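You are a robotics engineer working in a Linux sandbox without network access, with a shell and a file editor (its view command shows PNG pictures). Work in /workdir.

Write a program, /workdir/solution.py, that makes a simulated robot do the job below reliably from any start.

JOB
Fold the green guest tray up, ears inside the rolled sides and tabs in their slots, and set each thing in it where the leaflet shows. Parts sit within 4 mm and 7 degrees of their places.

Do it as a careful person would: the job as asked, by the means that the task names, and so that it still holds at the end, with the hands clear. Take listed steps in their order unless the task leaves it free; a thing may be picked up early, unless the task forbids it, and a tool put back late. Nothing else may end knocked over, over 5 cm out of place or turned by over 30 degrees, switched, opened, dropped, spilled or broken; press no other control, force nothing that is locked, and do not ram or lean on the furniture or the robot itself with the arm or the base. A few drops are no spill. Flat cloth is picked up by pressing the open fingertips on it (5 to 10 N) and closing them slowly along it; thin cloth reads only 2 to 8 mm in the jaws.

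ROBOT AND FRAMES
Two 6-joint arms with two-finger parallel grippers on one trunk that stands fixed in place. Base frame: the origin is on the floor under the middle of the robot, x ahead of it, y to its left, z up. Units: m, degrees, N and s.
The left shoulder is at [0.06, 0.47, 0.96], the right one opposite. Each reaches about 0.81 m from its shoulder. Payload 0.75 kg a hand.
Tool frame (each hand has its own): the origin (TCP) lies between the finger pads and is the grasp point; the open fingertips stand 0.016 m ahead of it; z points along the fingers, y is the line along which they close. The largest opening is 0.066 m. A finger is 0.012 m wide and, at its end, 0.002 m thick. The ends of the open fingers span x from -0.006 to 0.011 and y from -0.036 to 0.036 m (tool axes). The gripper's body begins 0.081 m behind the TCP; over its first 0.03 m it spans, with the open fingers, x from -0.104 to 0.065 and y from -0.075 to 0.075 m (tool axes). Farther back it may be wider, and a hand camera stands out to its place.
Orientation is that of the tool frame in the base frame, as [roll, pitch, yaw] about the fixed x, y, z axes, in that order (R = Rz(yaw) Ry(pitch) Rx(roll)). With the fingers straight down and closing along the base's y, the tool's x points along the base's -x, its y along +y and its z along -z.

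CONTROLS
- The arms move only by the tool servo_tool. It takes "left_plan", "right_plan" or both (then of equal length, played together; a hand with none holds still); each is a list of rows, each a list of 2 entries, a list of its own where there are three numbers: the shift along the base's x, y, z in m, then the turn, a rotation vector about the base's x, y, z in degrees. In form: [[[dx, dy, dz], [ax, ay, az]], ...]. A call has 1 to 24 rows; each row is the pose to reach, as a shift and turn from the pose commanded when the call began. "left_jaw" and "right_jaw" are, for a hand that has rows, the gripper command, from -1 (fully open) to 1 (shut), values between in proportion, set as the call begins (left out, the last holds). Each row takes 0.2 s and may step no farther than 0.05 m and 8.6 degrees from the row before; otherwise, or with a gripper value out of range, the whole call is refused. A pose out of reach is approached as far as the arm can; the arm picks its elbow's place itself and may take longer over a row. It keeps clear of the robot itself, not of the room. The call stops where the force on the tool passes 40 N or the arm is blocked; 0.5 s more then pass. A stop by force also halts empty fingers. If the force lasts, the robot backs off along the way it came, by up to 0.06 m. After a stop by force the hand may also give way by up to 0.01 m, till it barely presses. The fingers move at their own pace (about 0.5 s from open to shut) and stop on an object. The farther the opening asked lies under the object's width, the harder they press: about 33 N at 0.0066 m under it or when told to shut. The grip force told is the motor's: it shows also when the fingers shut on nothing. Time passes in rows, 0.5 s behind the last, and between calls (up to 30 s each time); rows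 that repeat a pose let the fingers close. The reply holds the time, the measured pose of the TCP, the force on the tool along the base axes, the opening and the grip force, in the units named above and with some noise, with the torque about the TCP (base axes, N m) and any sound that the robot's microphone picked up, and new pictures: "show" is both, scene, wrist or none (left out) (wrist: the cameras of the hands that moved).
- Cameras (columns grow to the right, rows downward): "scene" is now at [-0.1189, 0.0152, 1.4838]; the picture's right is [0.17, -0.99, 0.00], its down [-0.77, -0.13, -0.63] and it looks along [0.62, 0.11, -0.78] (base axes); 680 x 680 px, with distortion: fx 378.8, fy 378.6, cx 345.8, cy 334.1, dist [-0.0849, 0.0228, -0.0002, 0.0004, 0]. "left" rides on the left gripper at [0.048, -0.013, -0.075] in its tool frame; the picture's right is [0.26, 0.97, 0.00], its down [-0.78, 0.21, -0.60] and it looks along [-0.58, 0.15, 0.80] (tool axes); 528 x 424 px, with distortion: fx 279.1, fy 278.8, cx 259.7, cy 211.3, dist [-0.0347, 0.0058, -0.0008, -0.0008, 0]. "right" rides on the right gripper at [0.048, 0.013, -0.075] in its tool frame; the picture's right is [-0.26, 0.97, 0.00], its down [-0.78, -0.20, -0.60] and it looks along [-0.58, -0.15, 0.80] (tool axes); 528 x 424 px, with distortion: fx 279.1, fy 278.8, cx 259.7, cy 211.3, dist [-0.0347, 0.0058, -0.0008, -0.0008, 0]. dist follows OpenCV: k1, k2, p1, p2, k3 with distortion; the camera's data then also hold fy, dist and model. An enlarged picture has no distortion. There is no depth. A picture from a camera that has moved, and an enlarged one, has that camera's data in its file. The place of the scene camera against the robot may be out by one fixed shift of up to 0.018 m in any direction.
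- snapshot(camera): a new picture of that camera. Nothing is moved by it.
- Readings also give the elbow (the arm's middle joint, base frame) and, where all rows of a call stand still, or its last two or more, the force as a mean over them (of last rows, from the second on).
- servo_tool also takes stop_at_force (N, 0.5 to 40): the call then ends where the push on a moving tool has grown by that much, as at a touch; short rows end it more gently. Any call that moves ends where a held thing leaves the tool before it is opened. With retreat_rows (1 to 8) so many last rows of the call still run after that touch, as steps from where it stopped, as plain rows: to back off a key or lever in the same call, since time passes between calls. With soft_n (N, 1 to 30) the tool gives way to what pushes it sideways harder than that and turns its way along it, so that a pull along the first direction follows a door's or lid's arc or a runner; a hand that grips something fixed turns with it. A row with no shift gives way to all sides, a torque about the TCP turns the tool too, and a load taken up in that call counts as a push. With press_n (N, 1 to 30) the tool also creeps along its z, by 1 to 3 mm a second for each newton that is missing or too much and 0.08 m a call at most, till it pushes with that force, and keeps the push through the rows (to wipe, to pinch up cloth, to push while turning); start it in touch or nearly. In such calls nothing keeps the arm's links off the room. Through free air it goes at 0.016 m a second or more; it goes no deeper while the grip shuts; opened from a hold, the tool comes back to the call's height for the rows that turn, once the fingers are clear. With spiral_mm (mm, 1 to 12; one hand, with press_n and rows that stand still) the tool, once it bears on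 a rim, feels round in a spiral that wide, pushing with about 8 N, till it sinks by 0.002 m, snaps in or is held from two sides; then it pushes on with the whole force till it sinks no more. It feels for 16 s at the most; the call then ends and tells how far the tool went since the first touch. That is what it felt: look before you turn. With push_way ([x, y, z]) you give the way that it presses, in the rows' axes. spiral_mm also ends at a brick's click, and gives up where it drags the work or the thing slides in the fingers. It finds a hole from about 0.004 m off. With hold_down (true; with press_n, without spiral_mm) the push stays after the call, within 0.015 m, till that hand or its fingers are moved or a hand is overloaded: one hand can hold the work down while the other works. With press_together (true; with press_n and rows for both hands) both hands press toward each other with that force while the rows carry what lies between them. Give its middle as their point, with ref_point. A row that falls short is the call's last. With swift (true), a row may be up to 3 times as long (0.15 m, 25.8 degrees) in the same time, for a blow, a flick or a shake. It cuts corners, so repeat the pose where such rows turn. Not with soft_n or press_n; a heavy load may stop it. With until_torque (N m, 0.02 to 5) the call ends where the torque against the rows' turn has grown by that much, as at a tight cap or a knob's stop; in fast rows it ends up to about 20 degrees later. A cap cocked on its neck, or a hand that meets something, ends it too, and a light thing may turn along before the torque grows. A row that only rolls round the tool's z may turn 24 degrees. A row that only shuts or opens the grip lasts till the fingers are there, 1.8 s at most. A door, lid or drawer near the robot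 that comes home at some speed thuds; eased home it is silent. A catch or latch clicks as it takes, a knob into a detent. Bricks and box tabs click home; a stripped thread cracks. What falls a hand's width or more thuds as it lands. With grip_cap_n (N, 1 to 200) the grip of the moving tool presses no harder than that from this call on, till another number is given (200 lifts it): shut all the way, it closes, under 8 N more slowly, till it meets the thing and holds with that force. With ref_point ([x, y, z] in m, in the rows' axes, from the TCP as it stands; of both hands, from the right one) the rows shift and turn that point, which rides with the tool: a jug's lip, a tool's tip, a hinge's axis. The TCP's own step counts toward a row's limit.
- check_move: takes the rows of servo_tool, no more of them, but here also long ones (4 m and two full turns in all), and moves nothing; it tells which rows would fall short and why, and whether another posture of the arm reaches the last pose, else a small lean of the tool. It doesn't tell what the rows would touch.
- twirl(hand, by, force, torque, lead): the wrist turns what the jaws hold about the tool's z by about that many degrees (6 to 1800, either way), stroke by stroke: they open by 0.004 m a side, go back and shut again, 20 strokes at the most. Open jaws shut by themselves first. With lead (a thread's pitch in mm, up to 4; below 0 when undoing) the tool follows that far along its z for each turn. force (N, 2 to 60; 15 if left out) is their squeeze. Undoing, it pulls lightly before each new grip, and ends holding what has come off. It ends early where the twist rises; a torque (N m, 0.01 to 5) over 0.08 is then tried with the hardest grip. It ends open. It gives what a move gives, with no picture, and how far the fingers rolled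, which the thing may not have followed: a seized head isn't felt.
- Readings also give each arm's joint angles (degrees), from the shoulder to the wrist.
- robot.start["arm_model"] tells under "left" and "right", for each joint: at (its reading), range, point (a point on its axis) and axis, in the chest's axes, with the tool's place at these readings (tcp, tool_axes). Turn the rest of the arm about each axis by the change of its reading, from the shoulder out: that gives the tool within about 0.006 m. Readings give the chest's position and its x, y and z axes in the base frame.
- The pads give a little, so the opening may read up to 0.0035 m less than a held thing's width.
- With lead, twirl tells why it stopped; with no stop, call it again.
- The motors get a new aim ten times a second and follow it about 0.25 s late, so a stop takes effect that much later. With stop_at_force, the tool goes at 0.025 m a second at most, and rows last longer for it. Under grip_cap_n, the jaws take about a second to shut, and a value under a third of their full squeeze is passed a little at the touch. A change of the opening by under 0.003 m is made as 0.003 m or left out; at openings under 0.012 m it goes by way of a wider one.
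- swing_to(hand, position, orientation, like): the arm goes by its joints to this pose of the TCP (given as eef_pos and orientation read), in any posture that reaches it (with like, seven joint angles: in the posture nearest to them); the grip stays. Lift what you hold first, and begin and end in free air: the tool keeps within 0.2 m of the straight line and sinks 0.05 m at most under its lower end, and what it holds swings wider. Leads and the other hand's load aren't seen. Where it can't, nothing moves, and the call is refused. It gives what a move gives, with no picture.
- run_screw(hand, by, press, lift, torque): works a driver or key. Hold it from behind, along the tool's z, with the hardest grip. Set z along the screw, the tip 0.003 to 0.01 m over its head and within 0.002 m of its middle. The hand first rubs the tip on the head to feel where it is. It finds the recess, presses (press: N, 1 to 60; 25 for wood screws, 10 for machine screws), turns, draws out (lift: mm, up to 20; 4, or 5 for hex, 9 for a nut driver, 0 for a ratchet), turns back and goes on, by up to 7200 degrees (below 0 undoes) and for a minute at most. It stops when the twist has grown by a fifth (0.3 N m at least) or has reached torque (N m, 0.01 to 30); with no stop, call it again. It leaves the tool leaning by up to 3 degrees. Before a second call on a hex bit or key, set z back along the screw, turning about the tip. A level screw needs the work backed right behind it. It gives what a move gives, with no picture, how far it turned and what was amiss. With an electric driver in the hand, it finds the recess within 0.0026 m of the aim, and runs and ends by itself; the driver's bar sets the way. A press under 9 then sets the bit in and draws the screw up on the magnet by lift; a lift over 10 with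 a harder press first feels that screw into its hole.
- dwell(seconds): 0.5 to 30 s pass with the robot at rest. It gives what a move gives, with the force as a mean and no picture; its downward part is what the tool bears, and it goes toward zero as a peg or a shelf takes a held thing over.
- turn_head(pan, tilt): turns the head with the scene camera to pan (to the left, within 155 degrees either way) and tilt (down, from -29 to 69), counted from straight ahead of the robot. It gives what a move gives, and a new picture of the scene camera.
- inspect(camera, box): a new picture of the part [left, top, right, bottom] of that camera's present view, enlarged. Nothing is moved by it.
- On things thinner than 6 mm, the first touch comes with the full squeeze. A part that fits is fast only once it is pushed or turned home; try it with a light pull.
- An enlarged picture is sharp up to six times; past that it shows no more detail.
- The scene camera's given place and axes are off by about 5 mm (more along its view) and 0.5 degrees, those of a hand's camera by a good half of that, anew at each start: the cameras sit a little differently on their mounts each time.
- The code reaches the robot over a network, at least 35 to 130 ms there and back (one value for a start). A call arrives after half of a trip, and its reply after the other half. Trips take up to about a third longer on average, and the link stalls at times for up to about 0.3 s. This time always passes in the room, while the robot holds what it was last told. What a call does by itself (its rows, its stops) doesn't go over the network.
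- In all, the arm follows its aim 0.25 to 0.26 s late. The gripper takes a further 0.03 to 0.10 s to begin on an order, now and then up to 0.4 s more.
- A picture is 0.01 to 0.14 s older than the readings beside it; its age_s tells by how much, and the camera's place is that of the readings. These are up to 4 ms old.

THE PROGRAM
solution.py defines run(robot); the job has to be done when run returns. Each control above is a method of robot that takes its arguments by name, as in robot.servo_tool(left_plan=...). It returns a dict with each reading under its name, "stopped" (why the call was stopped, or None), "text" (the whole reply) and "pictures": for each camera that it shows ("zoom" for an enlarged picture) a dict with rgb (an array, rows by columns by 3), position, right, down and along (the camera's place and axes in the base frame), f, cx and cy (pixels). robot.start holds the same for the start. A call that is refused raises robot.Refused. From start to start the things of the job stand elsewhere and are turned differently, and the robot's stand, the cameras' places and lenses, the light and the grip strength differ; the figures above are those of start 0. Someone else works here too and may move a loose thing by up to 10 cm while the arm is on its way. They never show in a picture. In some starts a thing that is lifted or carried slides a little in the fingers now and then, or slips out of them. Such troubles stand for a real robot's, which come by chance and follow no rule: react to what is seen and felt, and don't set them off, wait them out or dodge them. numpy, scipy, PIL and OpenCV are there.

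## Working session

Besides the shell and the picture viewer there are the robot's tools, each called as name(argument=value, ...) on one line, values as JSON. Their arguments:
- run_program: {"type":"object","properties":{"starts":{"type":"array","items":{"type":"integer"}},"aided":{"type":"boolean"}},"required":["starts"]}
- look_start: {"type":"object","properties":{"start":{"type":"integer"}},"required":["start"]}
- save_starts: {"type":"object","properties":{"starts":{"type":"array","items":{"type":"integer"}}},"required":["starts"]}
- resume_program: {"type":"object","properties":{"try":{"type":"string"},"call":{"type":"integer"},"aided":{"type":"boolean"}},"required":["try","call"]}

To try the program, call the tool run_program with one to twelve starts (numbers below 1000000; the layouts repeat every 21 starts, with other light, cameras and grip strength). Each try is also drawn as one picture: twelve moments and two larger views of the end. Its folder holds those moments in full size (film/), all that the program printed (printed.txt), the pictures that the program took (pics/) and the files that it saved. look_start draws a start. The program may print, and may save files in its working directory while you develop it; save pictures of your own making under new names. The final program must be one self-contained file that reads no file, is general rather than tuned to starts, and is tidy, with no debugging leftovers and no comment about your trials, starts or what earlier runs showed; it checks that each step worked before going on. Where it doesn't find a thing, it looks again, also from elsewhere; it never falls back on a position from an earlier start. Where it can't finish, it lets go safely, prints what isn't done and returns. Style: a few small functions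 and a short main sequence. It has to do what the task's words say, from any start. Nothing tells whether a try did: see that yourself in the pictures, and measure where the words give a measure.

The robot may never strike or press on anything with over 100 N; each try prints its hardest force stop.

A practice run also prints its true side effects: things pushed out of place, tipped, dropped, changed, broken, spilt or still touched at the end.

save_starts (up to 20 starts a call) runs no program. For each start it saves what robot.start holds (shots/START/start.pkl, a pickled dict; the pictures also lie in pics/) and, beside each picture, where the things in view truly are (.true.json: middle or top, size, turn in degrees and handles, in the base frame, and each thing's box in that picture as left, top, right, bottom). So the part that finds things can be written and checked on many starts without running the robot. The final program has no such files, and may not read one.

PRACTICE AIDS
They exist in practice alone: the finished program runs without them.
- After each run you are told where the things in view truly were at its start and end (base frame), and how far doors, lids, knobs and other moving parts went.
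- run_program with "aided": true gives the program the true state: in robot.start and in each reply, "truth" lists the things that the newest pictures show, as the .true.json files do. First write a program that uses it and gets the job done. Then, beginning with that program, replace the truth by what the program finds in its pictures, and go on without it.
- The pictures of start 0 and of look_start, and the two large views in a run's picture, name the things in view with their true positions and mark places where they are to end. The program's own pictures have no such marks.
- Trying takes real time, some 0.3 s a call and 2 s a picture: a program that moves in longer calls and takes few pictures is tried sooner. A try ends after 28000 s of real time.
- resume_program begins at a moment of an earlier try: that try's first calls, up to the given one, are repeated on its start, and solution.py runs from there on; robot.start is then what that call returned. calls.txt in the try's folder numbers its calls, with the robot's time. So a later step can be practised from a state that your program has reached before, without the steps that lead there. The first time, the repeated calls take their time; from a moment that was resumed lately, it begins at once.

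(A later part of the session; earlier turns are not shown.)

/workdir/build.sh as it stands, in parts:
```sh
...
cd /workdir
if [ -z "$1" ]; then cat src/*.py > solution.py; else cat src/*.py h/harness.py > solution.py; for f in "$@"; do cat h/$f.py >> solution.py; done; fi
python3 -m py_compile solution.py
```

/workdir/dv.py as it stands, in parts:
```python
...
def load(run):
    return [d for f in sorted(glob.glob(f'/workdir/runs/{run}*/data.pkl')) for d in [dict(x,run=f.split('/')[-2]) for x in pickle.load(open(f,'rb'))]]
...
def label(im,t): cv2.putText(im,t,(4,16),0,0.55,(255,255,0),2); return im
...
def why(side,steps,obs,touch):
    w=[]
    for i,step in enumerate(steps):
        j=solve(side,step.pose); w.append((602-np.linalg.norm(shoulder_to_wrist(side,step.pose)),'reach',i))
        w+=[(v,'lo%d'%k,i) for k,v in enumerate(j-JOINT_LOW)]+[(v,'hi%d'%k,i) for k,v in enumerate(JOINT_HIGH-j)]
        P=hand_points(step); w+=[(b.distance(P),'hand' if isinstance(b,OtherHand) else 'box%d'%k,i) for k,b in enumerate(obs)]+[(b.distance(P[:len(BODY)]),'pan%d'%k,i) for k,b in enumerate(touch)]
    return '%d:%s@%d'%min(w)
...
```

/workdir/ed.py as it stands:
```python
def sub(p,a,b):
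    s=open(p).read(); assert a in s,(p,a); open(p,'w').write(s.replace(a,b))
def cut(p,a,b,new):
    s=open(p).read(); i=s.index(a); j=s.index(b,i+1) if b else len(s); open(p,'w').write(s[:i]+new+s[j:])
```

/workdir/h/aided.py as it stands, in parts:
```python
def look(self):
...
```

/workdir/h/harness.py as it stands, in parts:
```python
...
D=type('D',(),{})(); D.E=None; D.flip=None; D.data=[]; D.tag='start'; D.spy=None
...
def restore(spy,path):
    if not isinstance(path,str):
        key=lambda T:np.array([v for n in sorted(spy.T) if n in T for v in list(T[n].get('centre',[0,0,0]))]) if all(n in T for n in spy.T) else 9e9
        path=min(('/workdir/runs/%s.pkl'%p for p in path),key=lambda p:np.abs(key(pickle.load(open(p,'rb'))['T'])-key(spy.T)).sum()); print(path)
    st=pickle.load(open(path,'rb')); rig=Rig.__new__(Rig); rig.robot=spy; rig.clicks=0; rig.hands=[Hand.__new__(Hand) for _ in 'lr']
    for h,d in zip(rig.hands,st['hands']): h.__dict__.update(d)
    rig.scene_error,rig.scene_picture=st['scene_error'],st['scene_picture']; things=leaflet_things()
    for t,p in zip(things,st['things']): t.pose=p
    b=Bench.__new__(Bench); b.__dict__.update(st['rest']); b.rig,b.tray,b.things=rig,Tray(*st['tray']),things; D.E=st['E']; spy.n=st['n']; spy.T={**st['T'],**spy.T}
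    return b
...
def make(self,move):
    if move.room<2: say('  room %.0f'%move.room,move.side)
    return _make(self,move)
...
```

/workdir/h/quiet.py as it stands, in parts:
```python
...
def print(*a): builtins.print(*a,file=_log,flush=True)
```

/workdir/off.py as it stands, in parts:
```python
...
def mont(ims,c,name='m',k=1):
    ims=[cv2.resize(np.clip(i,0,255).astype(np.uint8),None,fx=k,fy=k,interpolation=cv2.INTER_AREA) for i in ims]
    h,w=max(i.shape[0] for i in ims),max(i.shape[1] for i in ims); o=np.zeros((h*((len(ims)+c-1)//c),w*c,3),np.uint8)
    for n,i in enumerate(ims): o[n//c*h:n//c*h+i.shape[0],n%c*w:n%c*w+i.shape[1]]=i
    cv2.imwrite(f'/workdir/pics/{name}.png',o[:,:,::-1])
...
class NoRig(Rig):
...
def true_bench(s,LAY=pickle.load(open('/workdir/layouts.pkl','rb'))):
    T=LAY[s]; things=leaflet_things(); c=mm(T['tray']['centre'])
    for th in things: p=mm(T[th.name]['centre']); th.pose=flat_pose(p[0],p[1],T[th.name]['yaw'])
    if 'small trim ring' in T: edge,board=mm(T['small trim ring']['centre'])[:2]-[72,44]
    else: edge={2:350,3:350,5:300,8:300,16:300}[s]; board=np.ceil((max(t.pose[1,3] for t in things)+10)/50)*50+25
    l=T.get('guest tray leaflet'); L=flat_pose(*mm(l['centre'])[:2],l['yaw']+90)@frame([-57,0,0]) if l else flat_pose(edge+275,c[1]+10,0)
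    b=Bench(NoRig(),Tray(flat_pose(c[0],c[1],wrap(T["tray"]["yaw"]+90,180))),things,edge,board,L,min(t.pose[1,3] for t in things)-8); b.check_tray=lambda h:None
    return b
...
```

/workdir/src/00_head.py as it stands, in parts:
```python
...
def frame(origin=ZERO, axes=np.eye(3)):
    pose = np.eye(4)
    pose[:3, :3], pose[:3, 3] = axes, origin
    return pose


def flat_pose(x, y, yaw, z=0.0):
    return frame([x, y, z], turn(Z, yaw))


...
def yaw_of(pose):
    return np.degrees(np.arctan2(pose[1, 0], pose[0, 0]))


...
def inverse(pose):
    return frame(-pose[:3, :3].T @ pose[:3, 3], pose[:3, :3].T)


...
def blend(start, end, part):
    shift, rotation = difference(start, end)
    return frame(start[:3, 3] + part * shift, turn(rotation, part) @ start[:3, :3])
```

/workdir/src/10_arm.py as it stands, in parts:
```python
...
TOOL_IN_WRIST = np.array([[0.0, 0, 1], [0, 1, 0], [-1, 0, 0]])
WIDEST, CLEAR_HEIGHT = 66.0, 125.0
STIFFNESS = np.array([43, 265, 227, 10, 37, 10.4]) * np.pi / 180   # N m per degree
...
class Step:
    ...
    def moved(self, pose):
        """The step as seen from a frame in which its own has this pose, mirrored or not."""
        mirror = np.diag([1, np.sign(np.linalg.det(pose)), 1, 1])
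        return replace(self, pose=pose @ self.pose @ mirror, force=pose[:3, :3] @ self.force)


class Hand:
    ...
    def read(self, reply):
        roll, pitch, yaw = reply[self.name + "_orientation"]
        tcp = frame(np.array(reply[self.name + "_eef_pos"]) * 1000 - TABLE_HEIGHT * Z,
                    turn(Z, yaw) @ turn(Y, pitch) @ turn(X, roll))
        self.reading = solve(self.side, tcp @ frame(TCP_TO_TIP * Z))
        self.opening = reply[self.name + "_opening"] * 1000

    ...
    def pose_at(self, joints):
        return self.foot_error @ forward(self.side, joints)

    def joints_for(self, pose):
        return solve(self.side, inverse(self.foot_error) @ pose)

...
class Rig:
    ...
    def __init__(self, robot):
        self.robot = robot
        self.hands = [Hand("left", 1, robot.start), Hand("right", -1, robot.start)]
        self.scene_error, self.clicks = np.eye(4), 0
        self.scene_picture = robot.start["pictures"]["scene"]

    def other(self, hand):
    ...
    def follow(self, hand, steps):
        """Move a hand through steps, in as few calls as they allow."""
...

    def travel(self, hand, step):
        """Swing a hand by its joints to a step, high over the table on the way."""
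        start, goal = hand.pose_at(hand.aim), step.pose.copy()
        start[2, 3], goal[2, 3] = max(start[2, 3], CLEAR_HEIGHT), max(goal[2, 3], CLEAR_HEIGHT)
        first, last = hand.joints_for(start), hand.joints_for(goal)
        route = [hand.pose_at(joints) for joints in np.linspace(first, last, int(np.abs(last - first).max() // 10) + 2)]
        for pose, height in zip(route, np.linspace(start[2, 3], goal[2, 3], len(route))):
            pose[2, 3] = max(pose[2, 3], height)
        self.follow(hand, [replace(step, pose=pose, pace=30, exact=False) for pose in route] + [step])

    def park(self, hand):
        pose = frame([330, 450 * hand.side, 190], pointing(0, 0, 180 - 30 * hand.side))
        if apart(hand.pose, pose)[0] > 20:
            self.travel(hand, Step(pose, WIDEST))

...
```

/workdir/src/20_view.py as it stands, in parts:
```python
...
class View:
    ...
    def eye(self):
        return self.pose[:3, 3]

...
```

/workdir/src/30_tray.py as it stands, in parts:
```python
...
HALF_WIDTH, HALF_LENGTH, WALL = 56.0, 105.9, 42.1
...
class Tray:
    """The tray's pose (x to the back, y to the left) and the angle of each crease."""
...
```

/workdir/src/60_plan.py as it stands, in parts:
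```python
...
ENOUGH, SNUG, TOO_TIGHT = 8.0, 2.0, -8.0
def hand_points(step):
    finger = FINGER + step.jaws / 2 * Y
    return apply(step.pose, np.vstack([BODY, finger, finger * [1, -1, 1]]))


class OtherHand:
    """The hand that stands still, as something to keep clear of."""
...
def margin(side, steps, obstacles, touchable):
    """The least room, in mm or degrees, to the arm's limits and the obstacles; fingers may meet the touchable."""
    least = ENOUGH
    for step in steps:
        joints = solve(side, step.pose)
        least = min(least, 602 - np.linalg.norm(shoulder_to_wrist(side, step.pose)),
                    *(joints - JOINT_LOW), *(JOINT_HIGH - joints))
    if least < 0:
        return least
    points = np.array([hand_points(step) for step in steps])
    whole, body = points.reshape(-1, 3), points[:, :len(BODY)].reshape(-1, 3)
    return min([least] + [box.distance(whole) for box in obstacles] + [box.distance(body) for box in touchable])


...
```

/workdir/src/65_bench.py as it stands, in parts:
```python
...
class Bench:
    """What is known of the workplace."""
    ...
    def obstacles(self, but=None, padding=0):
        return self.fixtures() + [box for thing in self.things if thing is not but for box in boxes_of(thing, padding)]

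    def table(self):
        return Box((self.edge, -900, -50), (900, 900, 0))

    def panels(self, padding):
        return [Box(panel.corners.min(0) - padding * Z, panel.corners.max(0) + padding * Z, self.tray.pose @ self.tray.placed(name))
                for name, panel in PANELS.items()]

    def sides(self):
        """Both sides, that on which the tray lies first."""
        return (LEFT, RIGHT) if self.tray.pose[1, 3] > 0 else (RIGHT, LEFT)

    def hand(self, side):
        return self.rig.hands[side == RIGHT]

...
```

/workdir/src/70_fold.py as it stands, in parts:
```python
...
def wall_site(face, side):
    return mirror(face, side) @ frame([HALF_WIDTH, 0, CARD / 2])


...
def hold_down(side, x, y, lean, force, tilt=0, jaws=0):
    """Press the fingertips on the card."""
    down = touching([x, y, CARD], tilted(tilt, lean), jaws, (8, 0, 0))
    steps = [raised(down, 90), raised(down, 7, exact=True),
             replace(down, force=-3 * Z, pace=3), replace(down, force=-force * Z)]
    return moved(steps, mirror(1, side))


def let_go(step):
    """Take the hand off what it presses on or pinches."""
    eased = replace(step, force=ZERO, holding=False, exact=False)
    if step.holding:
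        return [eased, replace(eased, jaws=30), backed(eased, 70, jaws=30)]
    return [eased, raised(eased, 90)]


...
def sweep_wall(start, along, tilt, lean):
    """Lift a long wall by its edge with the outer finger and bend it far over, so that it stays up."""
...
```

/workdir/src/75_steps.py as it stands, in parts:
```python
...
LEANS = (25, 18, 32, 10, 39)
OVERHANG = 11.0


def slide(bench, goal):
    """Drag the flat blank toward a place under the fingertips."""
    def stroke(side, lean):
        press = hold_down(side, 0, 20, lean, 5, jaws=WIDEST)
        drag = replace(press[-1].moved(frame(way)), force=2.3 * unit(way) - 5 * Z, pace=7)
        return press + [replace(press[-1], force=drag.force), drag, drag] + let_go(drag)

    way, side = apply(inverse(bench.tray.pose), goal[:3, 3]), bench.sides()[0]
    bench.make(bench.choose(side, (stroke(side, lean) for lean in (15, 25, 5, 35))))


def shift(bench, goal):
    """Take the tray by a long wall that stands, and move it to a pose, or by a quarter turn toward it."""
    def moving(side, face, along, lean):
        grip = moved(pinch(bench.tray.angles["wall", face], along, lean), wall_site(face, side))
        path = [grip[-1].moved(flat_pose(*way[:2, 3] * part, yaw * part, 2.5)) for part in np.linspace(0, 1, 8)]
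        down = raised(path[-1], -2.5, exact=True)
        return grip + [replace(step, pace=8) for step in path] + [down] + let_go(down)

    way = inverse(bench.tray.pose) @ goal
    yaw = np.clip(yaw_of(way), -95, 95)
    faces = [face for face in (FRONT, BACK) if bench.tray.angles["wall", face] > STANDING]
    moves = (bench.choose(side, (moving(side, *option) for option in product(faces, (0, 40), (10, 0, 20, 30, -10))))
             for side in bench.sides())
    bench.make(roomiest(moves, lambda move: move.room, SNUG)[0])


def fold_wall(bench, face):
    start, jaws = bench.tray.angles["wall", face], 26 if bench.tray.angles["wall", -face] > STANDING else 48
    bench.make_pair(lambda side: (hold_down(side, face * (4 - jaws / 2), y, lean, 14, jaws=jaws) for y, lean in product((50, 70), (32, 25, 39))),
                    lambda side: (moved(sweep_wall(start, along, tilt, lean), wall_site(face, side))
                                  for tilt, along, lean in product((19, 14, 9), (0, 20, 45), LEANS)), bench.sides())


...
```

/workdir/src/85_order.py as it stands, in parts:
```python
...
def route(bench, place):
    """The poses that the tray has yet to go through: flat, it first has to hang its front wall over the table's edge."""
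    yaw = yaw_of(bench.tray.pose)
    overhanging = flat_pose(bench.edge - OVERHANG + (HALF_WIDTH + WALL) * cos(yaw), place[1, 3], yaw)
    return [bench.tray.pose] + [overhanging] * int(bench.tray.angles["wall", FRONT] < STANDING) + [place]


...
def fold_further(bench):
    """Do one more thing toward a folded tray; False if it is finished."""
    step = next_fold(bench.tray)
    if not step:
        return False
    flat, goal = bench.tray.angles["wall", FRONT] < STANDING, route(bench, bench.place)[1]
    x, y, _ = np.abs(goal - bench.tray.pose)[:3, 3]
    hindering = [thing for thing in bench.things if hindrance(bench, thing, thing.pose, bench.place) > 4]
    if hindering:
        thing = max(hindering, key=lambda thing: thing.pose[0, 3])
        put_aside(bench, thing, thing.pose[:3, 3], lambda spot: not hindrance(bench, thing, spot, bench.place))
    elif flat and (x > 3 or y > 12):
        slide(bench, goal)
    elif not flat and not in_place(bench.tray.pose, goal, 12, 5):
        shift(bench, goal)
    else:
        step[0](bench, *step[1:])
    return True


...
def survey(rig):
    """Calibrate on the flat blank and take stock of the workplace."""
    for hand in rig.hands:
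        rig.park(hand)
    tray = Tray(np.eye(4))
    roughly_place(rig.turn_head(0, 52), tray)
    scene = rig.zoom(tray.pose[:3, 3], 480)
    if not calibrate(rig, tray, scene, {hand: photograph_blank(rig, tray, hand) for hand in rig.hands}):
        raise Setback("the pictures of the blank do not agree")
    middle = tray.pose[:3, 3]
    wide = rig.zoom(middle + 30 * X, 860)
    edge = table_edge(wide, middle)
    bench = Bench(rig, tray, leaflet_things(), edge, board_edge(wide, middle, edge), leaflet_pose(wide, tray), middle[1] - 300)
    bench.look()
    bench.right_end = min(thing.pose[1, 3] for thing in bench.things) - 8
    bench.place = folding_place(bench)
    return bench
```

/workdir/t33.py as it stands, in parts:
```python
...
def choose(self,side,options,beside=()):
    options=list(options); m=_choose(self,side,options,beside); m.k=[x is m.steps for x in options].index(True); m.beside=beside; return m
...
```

resume_program(try="065_start11", call=116, aided=true)

```text
start 11: the program ran to its end; ended at 320 s after 44 calls; force stops 1, the hardest at 40 N; side effects: none; picture: runs/066_start11/film.png
truly, at the start (base frame, m): green guest tray middle [0.39, 0.067, 0.741], turned -80.0 degrees; mouthwash middle [0.413, -0.161, 0.776], turned 72.0 degrees; hand lotion middle [0.563, 0.372, 0.776], turned -59.0 degrees; guest soap middle [0.344, 0.371, 0.751], turned 20.0 degrees; cotton pad box middle [0.311, -0.146, 0.752], turned 128.0 degrees; lip balm tin middle [0.476, 0.365, 0.75], turned -70.0 degrees; green guest tray left inner wall middle [0.361, 0.237, 0.741], turned to -0.0 degrees (shut 90.0, open 0.0); green guest tray left wall top middle [0.365, 0.215, 0.741], turned to -0.0 degrees (shut 90.0, open 0.0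); green guest tray left outer wall middle [0.369, 0.192, 0.741], turned to 0.0 degrees (shut 90.0, open 0.0); green guest tray left front ear middle [0.294, 0.179, 0.741], turned to -0.0 degrees (shut 90.0, open 0.0); green guest tray left back ear middle [0.443, 0.205, 0.741], turned to 0.0 degrees (shut 90.0, open 0.0); green guest tray right front ear middle [0.337, -0.072, 0.741], turned to 0.0 degrees (shut 90.0, open 0.0); green guest tray front wall middle [0.314, 0.053, 0.741], turned to -0.0 degrees (shut 90.0, open 0.0); guest tray leaflet middle [0.577, 0.096, 0.888], turned -88.0 degrees; green guest tray right outer wall middle [0.412, -0.059, 0.741], turned to 0.0 degrees (shut 90.0, open 0.0); green guest tray right wall top middle [0.416, -0.082, 0.741], turned to -0.0 degrees (shut 90.0, open 0.0)
truly, at the end (base frame, m): green guest tray middle [0.35, 0.061, 0.741], turned -73.0 degrees; mouthwash middle [0.49, -0.168, 0.776], turned 72.0 degrees; hand lotion middle [0.563, 0.372, 0.776], turned -59.0 degrees; guest soap middle [0.344, 0.371, 0.751], turned 20.0 degrees; cotton pad box middle [0.545, -0.149, 0.752], turned -49.0 degrees; lip balm tin middle [0.476, 0.365, 0.75], turned -70.0 degrees; small trim ring middle [0.322, 0.469, 0.754], turned -90.0 degrees; small flush button middle [0.322, 0.542, 0.761], turned -90.0 degrees; cover plate middle [0.446, 0.531, 0.767], turned -90.0 degrees; large flush button middle [0.322, 0.615, 0.761], turned -90.0 degrees; green guest tray left inner wall middle [0.3, 0.226, 0.742], turned to -0.0 degrees (shut 90.0, open 0.0); green guest tray left wall top middle [0.307, 0.204, 0.741], turned to -0.0 degrees (shut 90.0, open 0.0); green guest tray left back ear middle [0.386, 0.204, 0.741], turned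 to 0.3 degrees (shut 90.0, open 0.0); green guest tray left outer wall middle [0.314, 0.182, 0.741], turned to 0.5 degrees (shut 90.0, open 0.0); flush plate leaflet middle [0.584, 0.695, 0.897], turned -90.0 degrees; green guest tray left front ear middle [0.241, 0.161, 0.744], turned to 0.0 degrees (shut 90.0, open 0.0)
truly, parts that move: green guest tray left inner wall turns from 90 (shut) to 0 (open) degrees: -0 at the start, -0 to -0 on the way, -0 at the end; green guest tray left wall top turns from 90 (shut) to 0 (open) degrees: -0 at the start, -0 to -0 on the way, -0 at the end; green guest tray left outer wall turns from 90 (shut) to 0 (open) degrees: 0 at the start, 0 to 0.5 on the way, 0.5 at the end; green guest tray left front ear turns from 90 (shut) to 0 (open) degrees: -0 at the start, -0 to -0 on the way, 0 at the end; green guest tray left back ear turns from 90 (shut) to 0 (open) degrees: 0 at the start, 0 to 0.3 on the way, 0.3 at the end; green guest tray right front ear turns from 90 (shut) to 0 (open) degrees: 0 at the start, 0 to 0 on the way, 0 at the end; green guest tray front wall turns from 90 (shut) to 0 (open) degrees: -0 at the start, -0 to 25.4 on the way, 9.1 at the end; green guest tray right outer wall turns from 90 (shut) to 0 (open) degrees: 0 at the start, 0 to 0.2 on the way, 0.1 at the end
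116|0 edge 255 board 428 place (366.5 60.0 0.0) E (4.4 1.5 0.1) flip None
116|0 > fold_wall -1
122|277 room 2.7004493335833466
131|290 0 want [17.2 35.1 20.8] is [17.3 35.8 21.1] j 66/66 tray (0.0 0.0 -0.0) tilt 0 0 0 0 0 0 0 0 -0 -0 0 0 -0 [-1.5 -1.4 14.6] [ 1.8  3.9 -1.6]
133|292 1 want [17.2 35.1  0.8] is [17.1 34.9 -0.1] j 66/66 tray (0.0 0.0 -0.0) tilt 0 0 0 0 0 0 0 0 -0 -0 0 0 -0 [-2.1 -0.9 14. ] [-1.9 -3.5  3.5]
135|294 2 want [ 8.2 35.1  3.7] is [11.2 36.6  1.6] j 66/66 tray (0.0 0.0 -0.0) tilt 0 0 0 0 0 0 0 0 -0 -0 0 0 -0 [-1.8 -0.8 14.9] [-4.6 -2.3 -5.6]
137|295 3 want [ 7.6 35.1  8.1] is [11.1 36.2  4. ] j 66/66 tray (0.0 0.0 -0.0) tilt 0 0 0 0 0 0 0 0 -0 -0 0 0 -0 [-0.5 -0.3 14.9] [ -3.7   1.6 -10.8]
139|296 4 want [ 5.7 35.1 15.2] is [10.9 35.4  7.2] j 66/66 tray (0.0 0.0 -0.0) tilt 0 0 0 0 0 0 0 0 -0 -0 0 0 -0 [-1.2 -0.6 14.5] [ -5.4   1.2 -13.1]
141|297 5 want [ 2.6 35.1 21.8] is [ 2.8 36.6 19. ] j 66/66 tray (5.5 2.0 2.0) tilt 0 13 0 0 0 0 0 0 -0 -0 0 0 -0 [ 0.5 -0.4 17.7] [-5.9 -3.4 -6.1]
143|298 6 want [-1.6 35.1 27.8] is [-0.6 37.  24.8] j 66/66 tray (7.6 2.6 3.0) tilt 0 20 0 0 0 0 0 0 -0 -0 0 0 -0 [ 2.  -1.3 14. ] [-6.9 -2.  -8.3]
145|300 7 want [-7.8 35.1 31.7] is [-6.8 37.  28.5] j 66/66 tray (11.0 4.0 4.0) tilt 0 25 0 0 0 0 0 0 -0 -0 0 0 -0 [ 2.3  1.6 17. ] [-7.2 -4.9 -5. ]
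147|301 8 want [-14.4  38.1  36.5] is [-35.4  49.4  42.4] j 66/66 tray (14.1 4.4 6.0) tilt 0 9 0 0 0 0 0 0 -0 -0 0 0 -0 [ 2.7 -0.2 16.5] [ 1.3 -0.2 -5. ]
149|302 9 want [-23.3  42.7  40.7] is [-47.4  57.   45.1] j 66/66 tray (14.1 4.4 6.0) tilt 0 9 0 0 0 0 0 0 -0 -0 0 0 -0 [ 2.9 -0.6 15.1] [-0.2  0.9 -2.2]
151|304 10 want [-31.6  42.7  41.8] is [-54.6  59.4  44. ] j 66/66 tray (14.1 4.4 6.0) tilt 0 9 0 0 0 0 0 0 -0 -0 0 0 -0 [ 2.7 -0.1 14.2] [-4.9 -5.6  3.3]
153|305 11 want [-39.8  42.7  40.7] is [-61.1  59.8  40.8] j 66/66 tray (14.1 4.4 6.0) tilt 0 9 0 0 0 0 0 0 -0 -0 0 0 -0 [ 2.4 -1.  14.9] [-5.4 -5.2  4. ]
155|306 12 want [-47.6  42.7  37.5] is [-66.3  59.8  35.1] j 66/66 tray (14.1 4.4 6.0) tilt 0 9 0 0 0 0 0 0 -0 -0 0 0 -0 [ 2.5  0.1 14.6] [-5.8 -4.9  3.4]
160|320 tray (354.3 62.9 17.1) 9 0 0 0 0 0 0 -0 -0 0 0 -0
```

```bash
cd /workdir && python3 - <<'EOF'
from ed import *
cut('src/75_steps.py','def slide','def shift','''def slide(bench, goal):
    """Drag the flat blank toward a pose under the fingertips."""
    def stroke(side, lean):
        press = hold_down(side, 0, 20, lean, 5, jaws=WIDEST)
        pull = 2.3 * way[:3, 3] / max(np.linalg.norm(way[:3, 3]), abs(yaw_of(way)) * 0.6)
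        drag = replace(press[-1].moved(way), force=pull - 5 * Z, pace=7)
        return press + [replace(press[-1], force=drag.force), drag, drag] + let_go(drag)

    way, side = inverse(bench.tray.pose) @ goal, bench.sides()[0]
    bench.make(bench.choose(side, (stroke(side, lean) for lean in (15, 25, 5, 35))))


''')
cut('src/85_order.py','    yaw = yaw_of(bench.tray.pose)\n','    return [bench.tray.pose]','''    overhanging = flat_pose(bench.edge - OVERHANG + HALF_WIDTH + WALL, place[1, 3], 0)
''')
sub('src/85_order.py','elif flat and (x > 3 or y > 12):','elif flat and (x > 3 or y > 12 or abs(yaw_of(bench.tray.pose)) > 3):')
cut('src/10_arm.py','    def travel','    def park','''    def travel(self, hand, step):
        """Swing a hand by its joints to a step, high over the table and clear of the leaflets on the way."""
        def clear(pose, height):
            pose = frame(max(height - pose[2, 3], 0) * Z) @ pose
            x, _, z = hand_points(replace(step, pose=pose)).T
            return frame(min(self.back + (z * LEAFLET_SLOPE - x).min(), 0) * X) @ pose

        start, goal = (clear(pose, CLEAR_HEIGHT) for pose in (hand.pose_at(hand.aim), step.pose))
        first, last = hand.joints_for(start), hand.joints_for(goal)
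        parts = np.linspace(0, 1, int(np.abs(last - first).max() // 10) + 2)
        route = [clear(hand.pose_at(first + part * (last - first)), blend(start, goal, part)[2, 3]) for part in parts]
        self.follow(hand, [replace(step, pose=pose, pace=30, exact=False) for pose in route] + [step])

''')
sub('src/10_arm.py','''        self.scene_error, self.clicks = np.eye(4), 0
''','''        self.scene_error, self.clicks = np.eye(4), 0
        self.back = np.inf      # x that the hands keep in front of when they travel
''')
sub('src/10_arm.py','WIDEST, CLEAR_HEIGHT = 66.0, 125.0','WIDEST, CLEAR_HEIGHT, LEAFLET_SLOPE = 66.0, 125.0, 0.38')
sub('src/85_order.py','''    bench.look()
    bench.right_end''','''    rig.back = edge + 230
    bench.look()
    bench.right_end''')
sub('h/harness.py',"b.rig,b.tray,b.things=rig,Tray(*st['tray']),things; D.E","b.rig,b.tray,b.things=rig,Tray(*st['tray']),things; rig.back=b.edge+230; D.E")
sub('off.py','edge={2:350,3:300,5:300,8:250,16:300}[s]','edge={2:350,3:350,5:300,8:300,16:300}[s]')
sub('off.py',"    b=Bench(NoRig()","""    for f in glob.glob(f'/workdir/runs/06[5-9]_start{s}/ck*.pkl')[:1]:
        st=pickle.load(open(f,'rb')); L=inverse(st['E'])@st['rest']['leaflet']
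    b=Bench(NoRig()""")
EOF
time python3 t33.py "[3,5,6,8,11,12,7,13]" fill
```

```text
3 e350 y0 mout(230,-190)r8 |S L0 |F L0 R6 |M R0 |CB L0 R2 |F L0 R14 |E R0 L3 |E R0 L3 |E L0 R3 |E L0 R0/0:hand@8 |CE L0 |CE R0 |L R0 L0 |L L0 R0 
      tin(92,-55)r8 loti(94,0)r8 mout(94,55)r8 box(40,-42)r4 soap(40,42)r8 8s
5 e300 y-25 soap(50,218)r8 |S R0 |F L0 R13 |CB L0 R2 |F L0 R9 |E R0 L1 |E R0 L3 |E L0 R3/0:lo4@1 |E L0 R3 |CE L0 |CE R0 |L R0 L0 |L L0 R0 
      tin(113,-80)r8 loti(115,-25)r8 mout(115,30)r8 box(61,-67)r8 soap(61,17)r8 10s
6 e250 y-20 |S R0 |F L0 R11/-15:box0@2 |M R0 |CB L0 R4 |F L0 R9 |E R0 L1/0:box0@1 |E R0 L3 |E L0 R0/0:hand@8 |E L0 R3 |CE L0 |CE R0 |L R0 L0 |L L0 R0 
      tin(138,-75)r8 loti(140,-20)r8 mout(140,35)r8 box(86,-62)r8 soap(86,22)r8 24s
8 e300 y-15 |S R0 |F L0 R6 |CB L0 R2 |F L0 R9 |E R0 L1 |E R0 L3 |E L0 R3/0:lo4@1 |E L0 R3 |CE L0 |CE R0 |L R0 L0 |L L0 R0 
      tin(113,-70)r8 loti(115,-15)r8 mout(115,40)r8 box(61,-57)r8 soap(61,27)r4 15s
11 e250 y60 mout(240,-169)r8 box(310,-159)r3 |S L0 |F R0 L16/-9:box0@2 |M L0 |CB R0 L0 |F R0 L9 |E R0 L0/0:hand@8 |E R0 L0/0:hand@8 |E L0 R1/0:box0@1 |E L0 R0/0:hand@8 |CE L0 |CE R0 |L R0 L0 |L L0 R0 
      tin(138,5)r8 loti(140,60)r8 mout(140,115)r8 SETBACK there is no spot for the cotton pad box 94s
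12 e350 y30 |S L3/-1:hi1@2 |F R0 L6 |M L0 |CB R0 L0 |F R0 L9 |E R0 L3 |E R0 L3 |E L0 R1 |E L0 R3 |CE L0 |CE R0 |L R0 L0 |L L0 R0 
      tin(92,-25)r8 loti(94,30)r8 mout(94,85)r8 box(40,-12)r8 soap(40,72)r8 8s
7 e350 y-60 soap(230,131)r8 |S R0 |F L0 R13 |M R0 |CB R0 L9/1:hi1@32 |F L0 R9 |E R0 L3 |E R0 L3 |E L0 R3 |E L0 R1 |CE L1 |CE R0 |L R0 L0 |L L0 R0 
      tin(92,-115)r6 loti(94,-60)r8 mout(94,-5)r8 box(40,-102)r8 soap(40,-18)r4 22s
13 e300 y40 mout(200,-203)r8 |S L0 |F R0 L13 |CB R0 L0 |F R0 L9 |E R0 L3/1:lo4@1 |E R0 L3 |E L0 R1 |E L0 R1 |CE L0 |CE R0 |L R0 L0 |L L0 R0 
      tin(113,-15)r8 loti(115,40)r8 mout(115,95)r8 box(61,-2)r8 soap(61,82)r8 10s
real	2m0.872s
user	3m8.355s
sys	0m3.264s
```

```bash
cd /workdir && cat > t35.py <<'EOF'
exec(open('dv.py').read())
for s,y in ((6,-20),(11,60)):
  for over in (11,7):
    b=true_bench(s); b.tray.pose=flat_pose(250-over+98.1,y,0); print(s,over)
    for t in b.things:
        if s==11 and t.pose[1,3]<0: t.pose=t.pose@frame([0,0,-500])
    for side in (1,-1):
        hold=hold_down(-side,20,70,32,14,jaws=48)[-1].moved(b.tray.pose)
        obs=b.obstacles(padding=8)+[OtherHand(hold)]
        for tilt in (14,9):
            print(' ',side,tilt,' '.join(why(side,moved(sweep_wall(0,along,tilt,lean),b.tray.pose@wall_site(-1,side)),obs,b.panels(1)+[b.table()]) for along in (0,45) for lean in (0,10,18,25,32,39)))
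EOF
python3 t35.py
```

```text
6 11
  1 14 -9:box0@2 -8:box0@2 -9:box0@2 -8:box0@2 -11:lo4@2 -12:hi5@2 -9:box0@2 -8:box0@2 -9:box0@2 -8:box0@2 -11:lo4@1 -16:hi5@3
  1 9 -5:hand@11 -5:hand@14 -4:hand@14 -6:hand@13 -5:lo4@2 -3:lo4@1 -5:hand@14 -5:hand@13 -4:hand@13 -2:lo4@2 -6:lo4@2 -2:lo4@0
  -1 14 -9:box0@2 -8:box0@2 -9:box0@2 -8:box0@2 -11:lo4@1 -16:lo5@3 -9:box0@2 -8:box0@2 -9:box0@2 -11:lo4@2 -15:lo5@3 -17:lo5@5
  -1 9 -5:hand@11 -5:hand@14 -4:hand@14 -6:hand@13 -6:lo4@2 -2:lo4@0 -5:hand@14 -5:hand@13 -4:hand@13 -6:lo4@2 -4:lo4@1 -5:lo5@2
6 7
  1 14 -5:hand@19 -5:box0@2 -5:box0@2 -5:box0@2 -10:lo4@2 -10:hi5@2 -6:hand@15 -5:box0@2 -5:box0@2 -6:lo4@2 -11:lo4@1 -16:lo5@2
  1 9 -5:hand@11 -5:hand@14 -4:hand@14 -6:hand@13 -5:lo4@2 -3:lo4@1 -5:hand@14 -5:hand@13 -4:hand@13 -2:lo4@2 -6:lo4@2 -1:lo4@0
  -1 14 -5:hand@19 -5:box0@2 -5:box0@2 -5:lo4@2 -11:lo4@1 -17:hi5@2 -6:hand@15 -5:box0@2 -5:box0@2 -11:lo4@2 -15:hi5@2 -17:hi5@1
  -1 9 -5:hand@11 -5:hand@14 -4:hand@14 -6:hand@13 -6:lo4@2 -1:lo4@0 -5:hand@14 -5:hand@13 -4:hand@13 -6:lo4@2 -4:lo4@1 -4:lo5@2
11 11
  1 14 -9:box0@2 -8:box0@2 -9:box0@2 -11:lo4@2 -14:hi5@3 -17:hi5@5 -9:box0@2 -8:box0@2 -9:box0@2 -12:lo4@1 -17:lo5@1 -16:lo5@6
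  1 9 -5:hand@11 -5:hand@14 -4:hand@14 -6:hand@13 -5:lo4@1 -5:hi5@2 -5:hand@14 -5:hand@13 -4:hand@13 -7:lo4@2 -2:lo4@1 -11:hi5@2
  -1 14 -9:box0@2 -8:box0@2 -9:box0@2 -8:box0@2 -8:box0@2 -10:lo4@1 -9:box0@2 -8:box0@2 -9:box0@2 -8:box0@2 -11:lo4@2 -14:lo5@2
  -1 9 -5:hand@11 -5:hand@14 -4:hand@14 -6:hand@13 -4:hand@13 -5:lo4@2 -5:hand@14 -5:hand@13 -4:hand@13 0:box0@2 -6:lo4@2 -3:lo4@1
11 7
  1 14 -5:hand@19 -5:box0@2 -5:box0@2 -10:lo4@2 -16:lo5@2 -17:lo5@1 -6:hand@15 -5:box0@2 -5:box0@2 -12:lo5@2 -17:lo5@4 -17:lo5@6
  1 9 -5:hand@11 -5:hand@14 -4:hand@14 -6:hand@13 -4:lo4@1 -3:hi5@2 -5:hand@14 -5:hand@13 -4:hand@13 -7:lo4@2 -1:lo4@1 -10:hi5@2
  -1 14 -5:hand@19 -5:box0@2 -5:box0@2 -5:box0@2 -5:box0@2 -10:lo4@1 -6:hand@15 -5:box0@2 -5:box0@2 -5:box0@2 -11:lo4@2 -12:lo5@2
  -1 9 -5:hand@11 -5:hand@14 -4:hand@14 -6:hand@13 -4:hand@13 -5:lo4@2 -5:hand@14 -5:hand@13 -4:hand@13 0:hand@15 -5:lo4@2 -3:lo4@1
```

```bash
cd /workdir && python3 - <<'EOF'
from ed import *
sub('src/60_plan.py','    if least < 0:\n','    if least <= TOO_TIGHT:\n')
sub('src/75_steps.py','OVERHANG = 11.0','OVERHANG = 9.0')
sub('src/75_steps.py','for y, lean in product((50, 70), (32, 25, 39))','for y, lean in product((50, 70, 85), (32, 25, 39))')
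EOF
time python3 t33.py "range(20)" | sed 's/|E.*|CE L.* |CE R. //' | cut -c1-150;  python3 t33.py "[6,11,3,1]"
```

```text
0 e350 y20 mout(220,-200)r8 |S L0 |F R0 L6 |M L0 |CB R0 L2 |F R0 L9 |L R0 L0 |L L0 R0 12s
1 e350 y60 tin(140,387)r8 box(170,-153)r8 |S L0 |F R0 L13 |M L0 |CB L0 R9/1:hi1@32 |F R0 L9 |L R0 L0 |L L0 R0 22s
2 e350 y0 |S R0 |F L0 R6 |M R0 |CB L0 R2 |F L0 R14 |L R0 L0 |L L0 R0 8s
3 e350 y0 mout(230,-190)r8 |S L0 |F L0 R6 |M R0 |CB L0 R2 |F L0 R14 |L R0 L0 |L L0 R0 7s
4 e300 y60 mout(230,-156)r8 box(320,-156)r8 |S L0 |F R0 L13 |CB R0 L0 |F R0 L9 |L R0 L0 |L L0 R0 13s
5 e300 y-25 soap(50,218)r8 |S R0 |F L0 R13 |CB L0 R0 |F L0 R9 |L R0 L0 |L L0 R0 9s
6 e250 y-20 |S R0 |F L0 R41/1:box0@2 |M R0 |CB L0 R4 |F L0 R9 |L R0 L0 |L L0 R0 44s
7 e350 y-60 soap(230,131)r8 |S R0 |F L0 R13 |M R0 |CB R0 L9/1:hi1@32 |F L0 R9 |L R0 L0 |L L0 R0 17s
8 e300 y-15 |S R0 |F L0 R6 |CB L0 R2 |F L0 R9 |L R0 L0 |L L0 R0 7s
9 e300 y40 loti(100,318)r8 mout(200,-202)r8 |S L0 |F R0 L13 |CB R0 L0 |F R0 L9 |L R0 L0 |L L0 R0 7s
10 e350 y25 |S L0 |F R0 L6 |M L0 |CB R0 L2 |F R0 L9 |L R0 L0 |L L0 R0 8s
11 e250 y60 mout(240,-169)r8 box(340,-159)r4 |S L0 |F L0 R40/1:box0@2 |M L0 |CB R0 L0 |F R0 L9 |L R0 L0 |L L0 R0 56s
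12 e350 y30 |S L3/-1:hi1@2 |F R0 L6 |M L0 |CB R0 L0 |F R0 L9 |L R0 L0 |L L0 R0 7s
13 e300 y40 mout(200,-203)r8 |S L0 |F R0 L13 |CB R0 L0 |F R0 L9 |L R0 L0 |L L0 R0 7s
14 e350 y-30 |S R0 |F L0 R6 |M R0 |CB L0 R0 |F L0 R9 |L R0 L0 |L L0 R0 8s
15 e300 y-30 |S R0 |F L0 R13 |CB L0 R0 |F L0 R9 |L R0 L0 |L L0 R0 7s
16 e300 y-5 box(100,-254)r8 |S L0 |F L0 R6 |CB L0 R2 |F L0 R9 |L R0 L0 |L L0 R0 8s
17 e300 y60 box(200,279)r4 |S L0 |F R0 L13 |CB R0 L0 |F R0 L9 |L R0 L0 |L L0 R0 29s
18 e350 y-30 |S R0 |F L0 R6 |M R0 |CB L0 R0 |F L0 R9 |L R0 L0 |L L0 R0 8s
19 e300 y-60 soap(60,182)r8 |S R0 |F L0 R13 |CB L0 R0 |F L0 R9 |L R0 L0 |L L0 R0 8s
6 e250 y-20 |S R0 |F L0 R41/1:box0@2 |M R0 |CB L0 R4 |F L0 R9 |E R0 L1/0:box0@1 |E R0 L3 |E L0 R0/0:hand@8 |E L0 R3 |CE L0 |CE R0 |L R0 L0 |L L0 R0 48s
11 e250 y60 mout(240,-169)r8 box(340,-159)r4 |S L0 |F L0 R40/1:box0@2 |M L0 |CB R0 L0 |F R0 L9 |E R0 L0/0:hand@8 |E R0 L0/0:hand@8 |E L0 R1/0:box0@1 |E L0 R0/0:hand@8 |CE L0 |CE R0 |L R0 L0 |L L0 R0 61s
3 e350 y0 mout(230,-190)r8 |S L0 |F L0 R6 |M R0 |CB L0 R2 |F L0 R14 |E R0 L3 |E R0 L3 |E L0 R3 |E L0 R0/0:hand@8 |CE L0 |CE R0 |L R0 L0 |L L0 R0 8s
1 e350 y60 tin(140,387)r8 box(170,-153)r8 |S L0 |F R0 L13 |M L0 |CB L0 R9/1:hi1@32 |F R0 L9 |E R0 L3 |E R0 L3 |E L0 R3 |E L0 R0/-1:reach@0 |CE L0 |CE R1 |L R0 L0 |L L0 R0 14s
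real	2m29.079s
user	4m44.585s
sys	0m8.960s
```

```bash
cd /workdir && cat > t36.py <<'EOF'
exec(open('dv.py').read())
D=[d for d in load('065')+load('064')+load('063') if d['kind']=='scene']
pick=[('065_start3','crease_back'),('065_start5','fold_ear -1 1'),('065_start6','fold_ear -1 -1'),('065_start8','crease_end 1'),('065_start11','roll_end 1'),('065_start13','fold_wall 1'),('063_start2','roll_end'),('065_start13','roll_end -1'),('065_start11','fold_wall -1')]
ims=[]
for r,t in pick:
    d=[d for d in D if d['run']==r and d['tag'].startswith(t)][0]; ims.append(label(d['rgb'][170:480,40:640].copy(),r+' '+t))
mont(ims,3)
EOF
python3 t36.py
```

```text
(no output)
```

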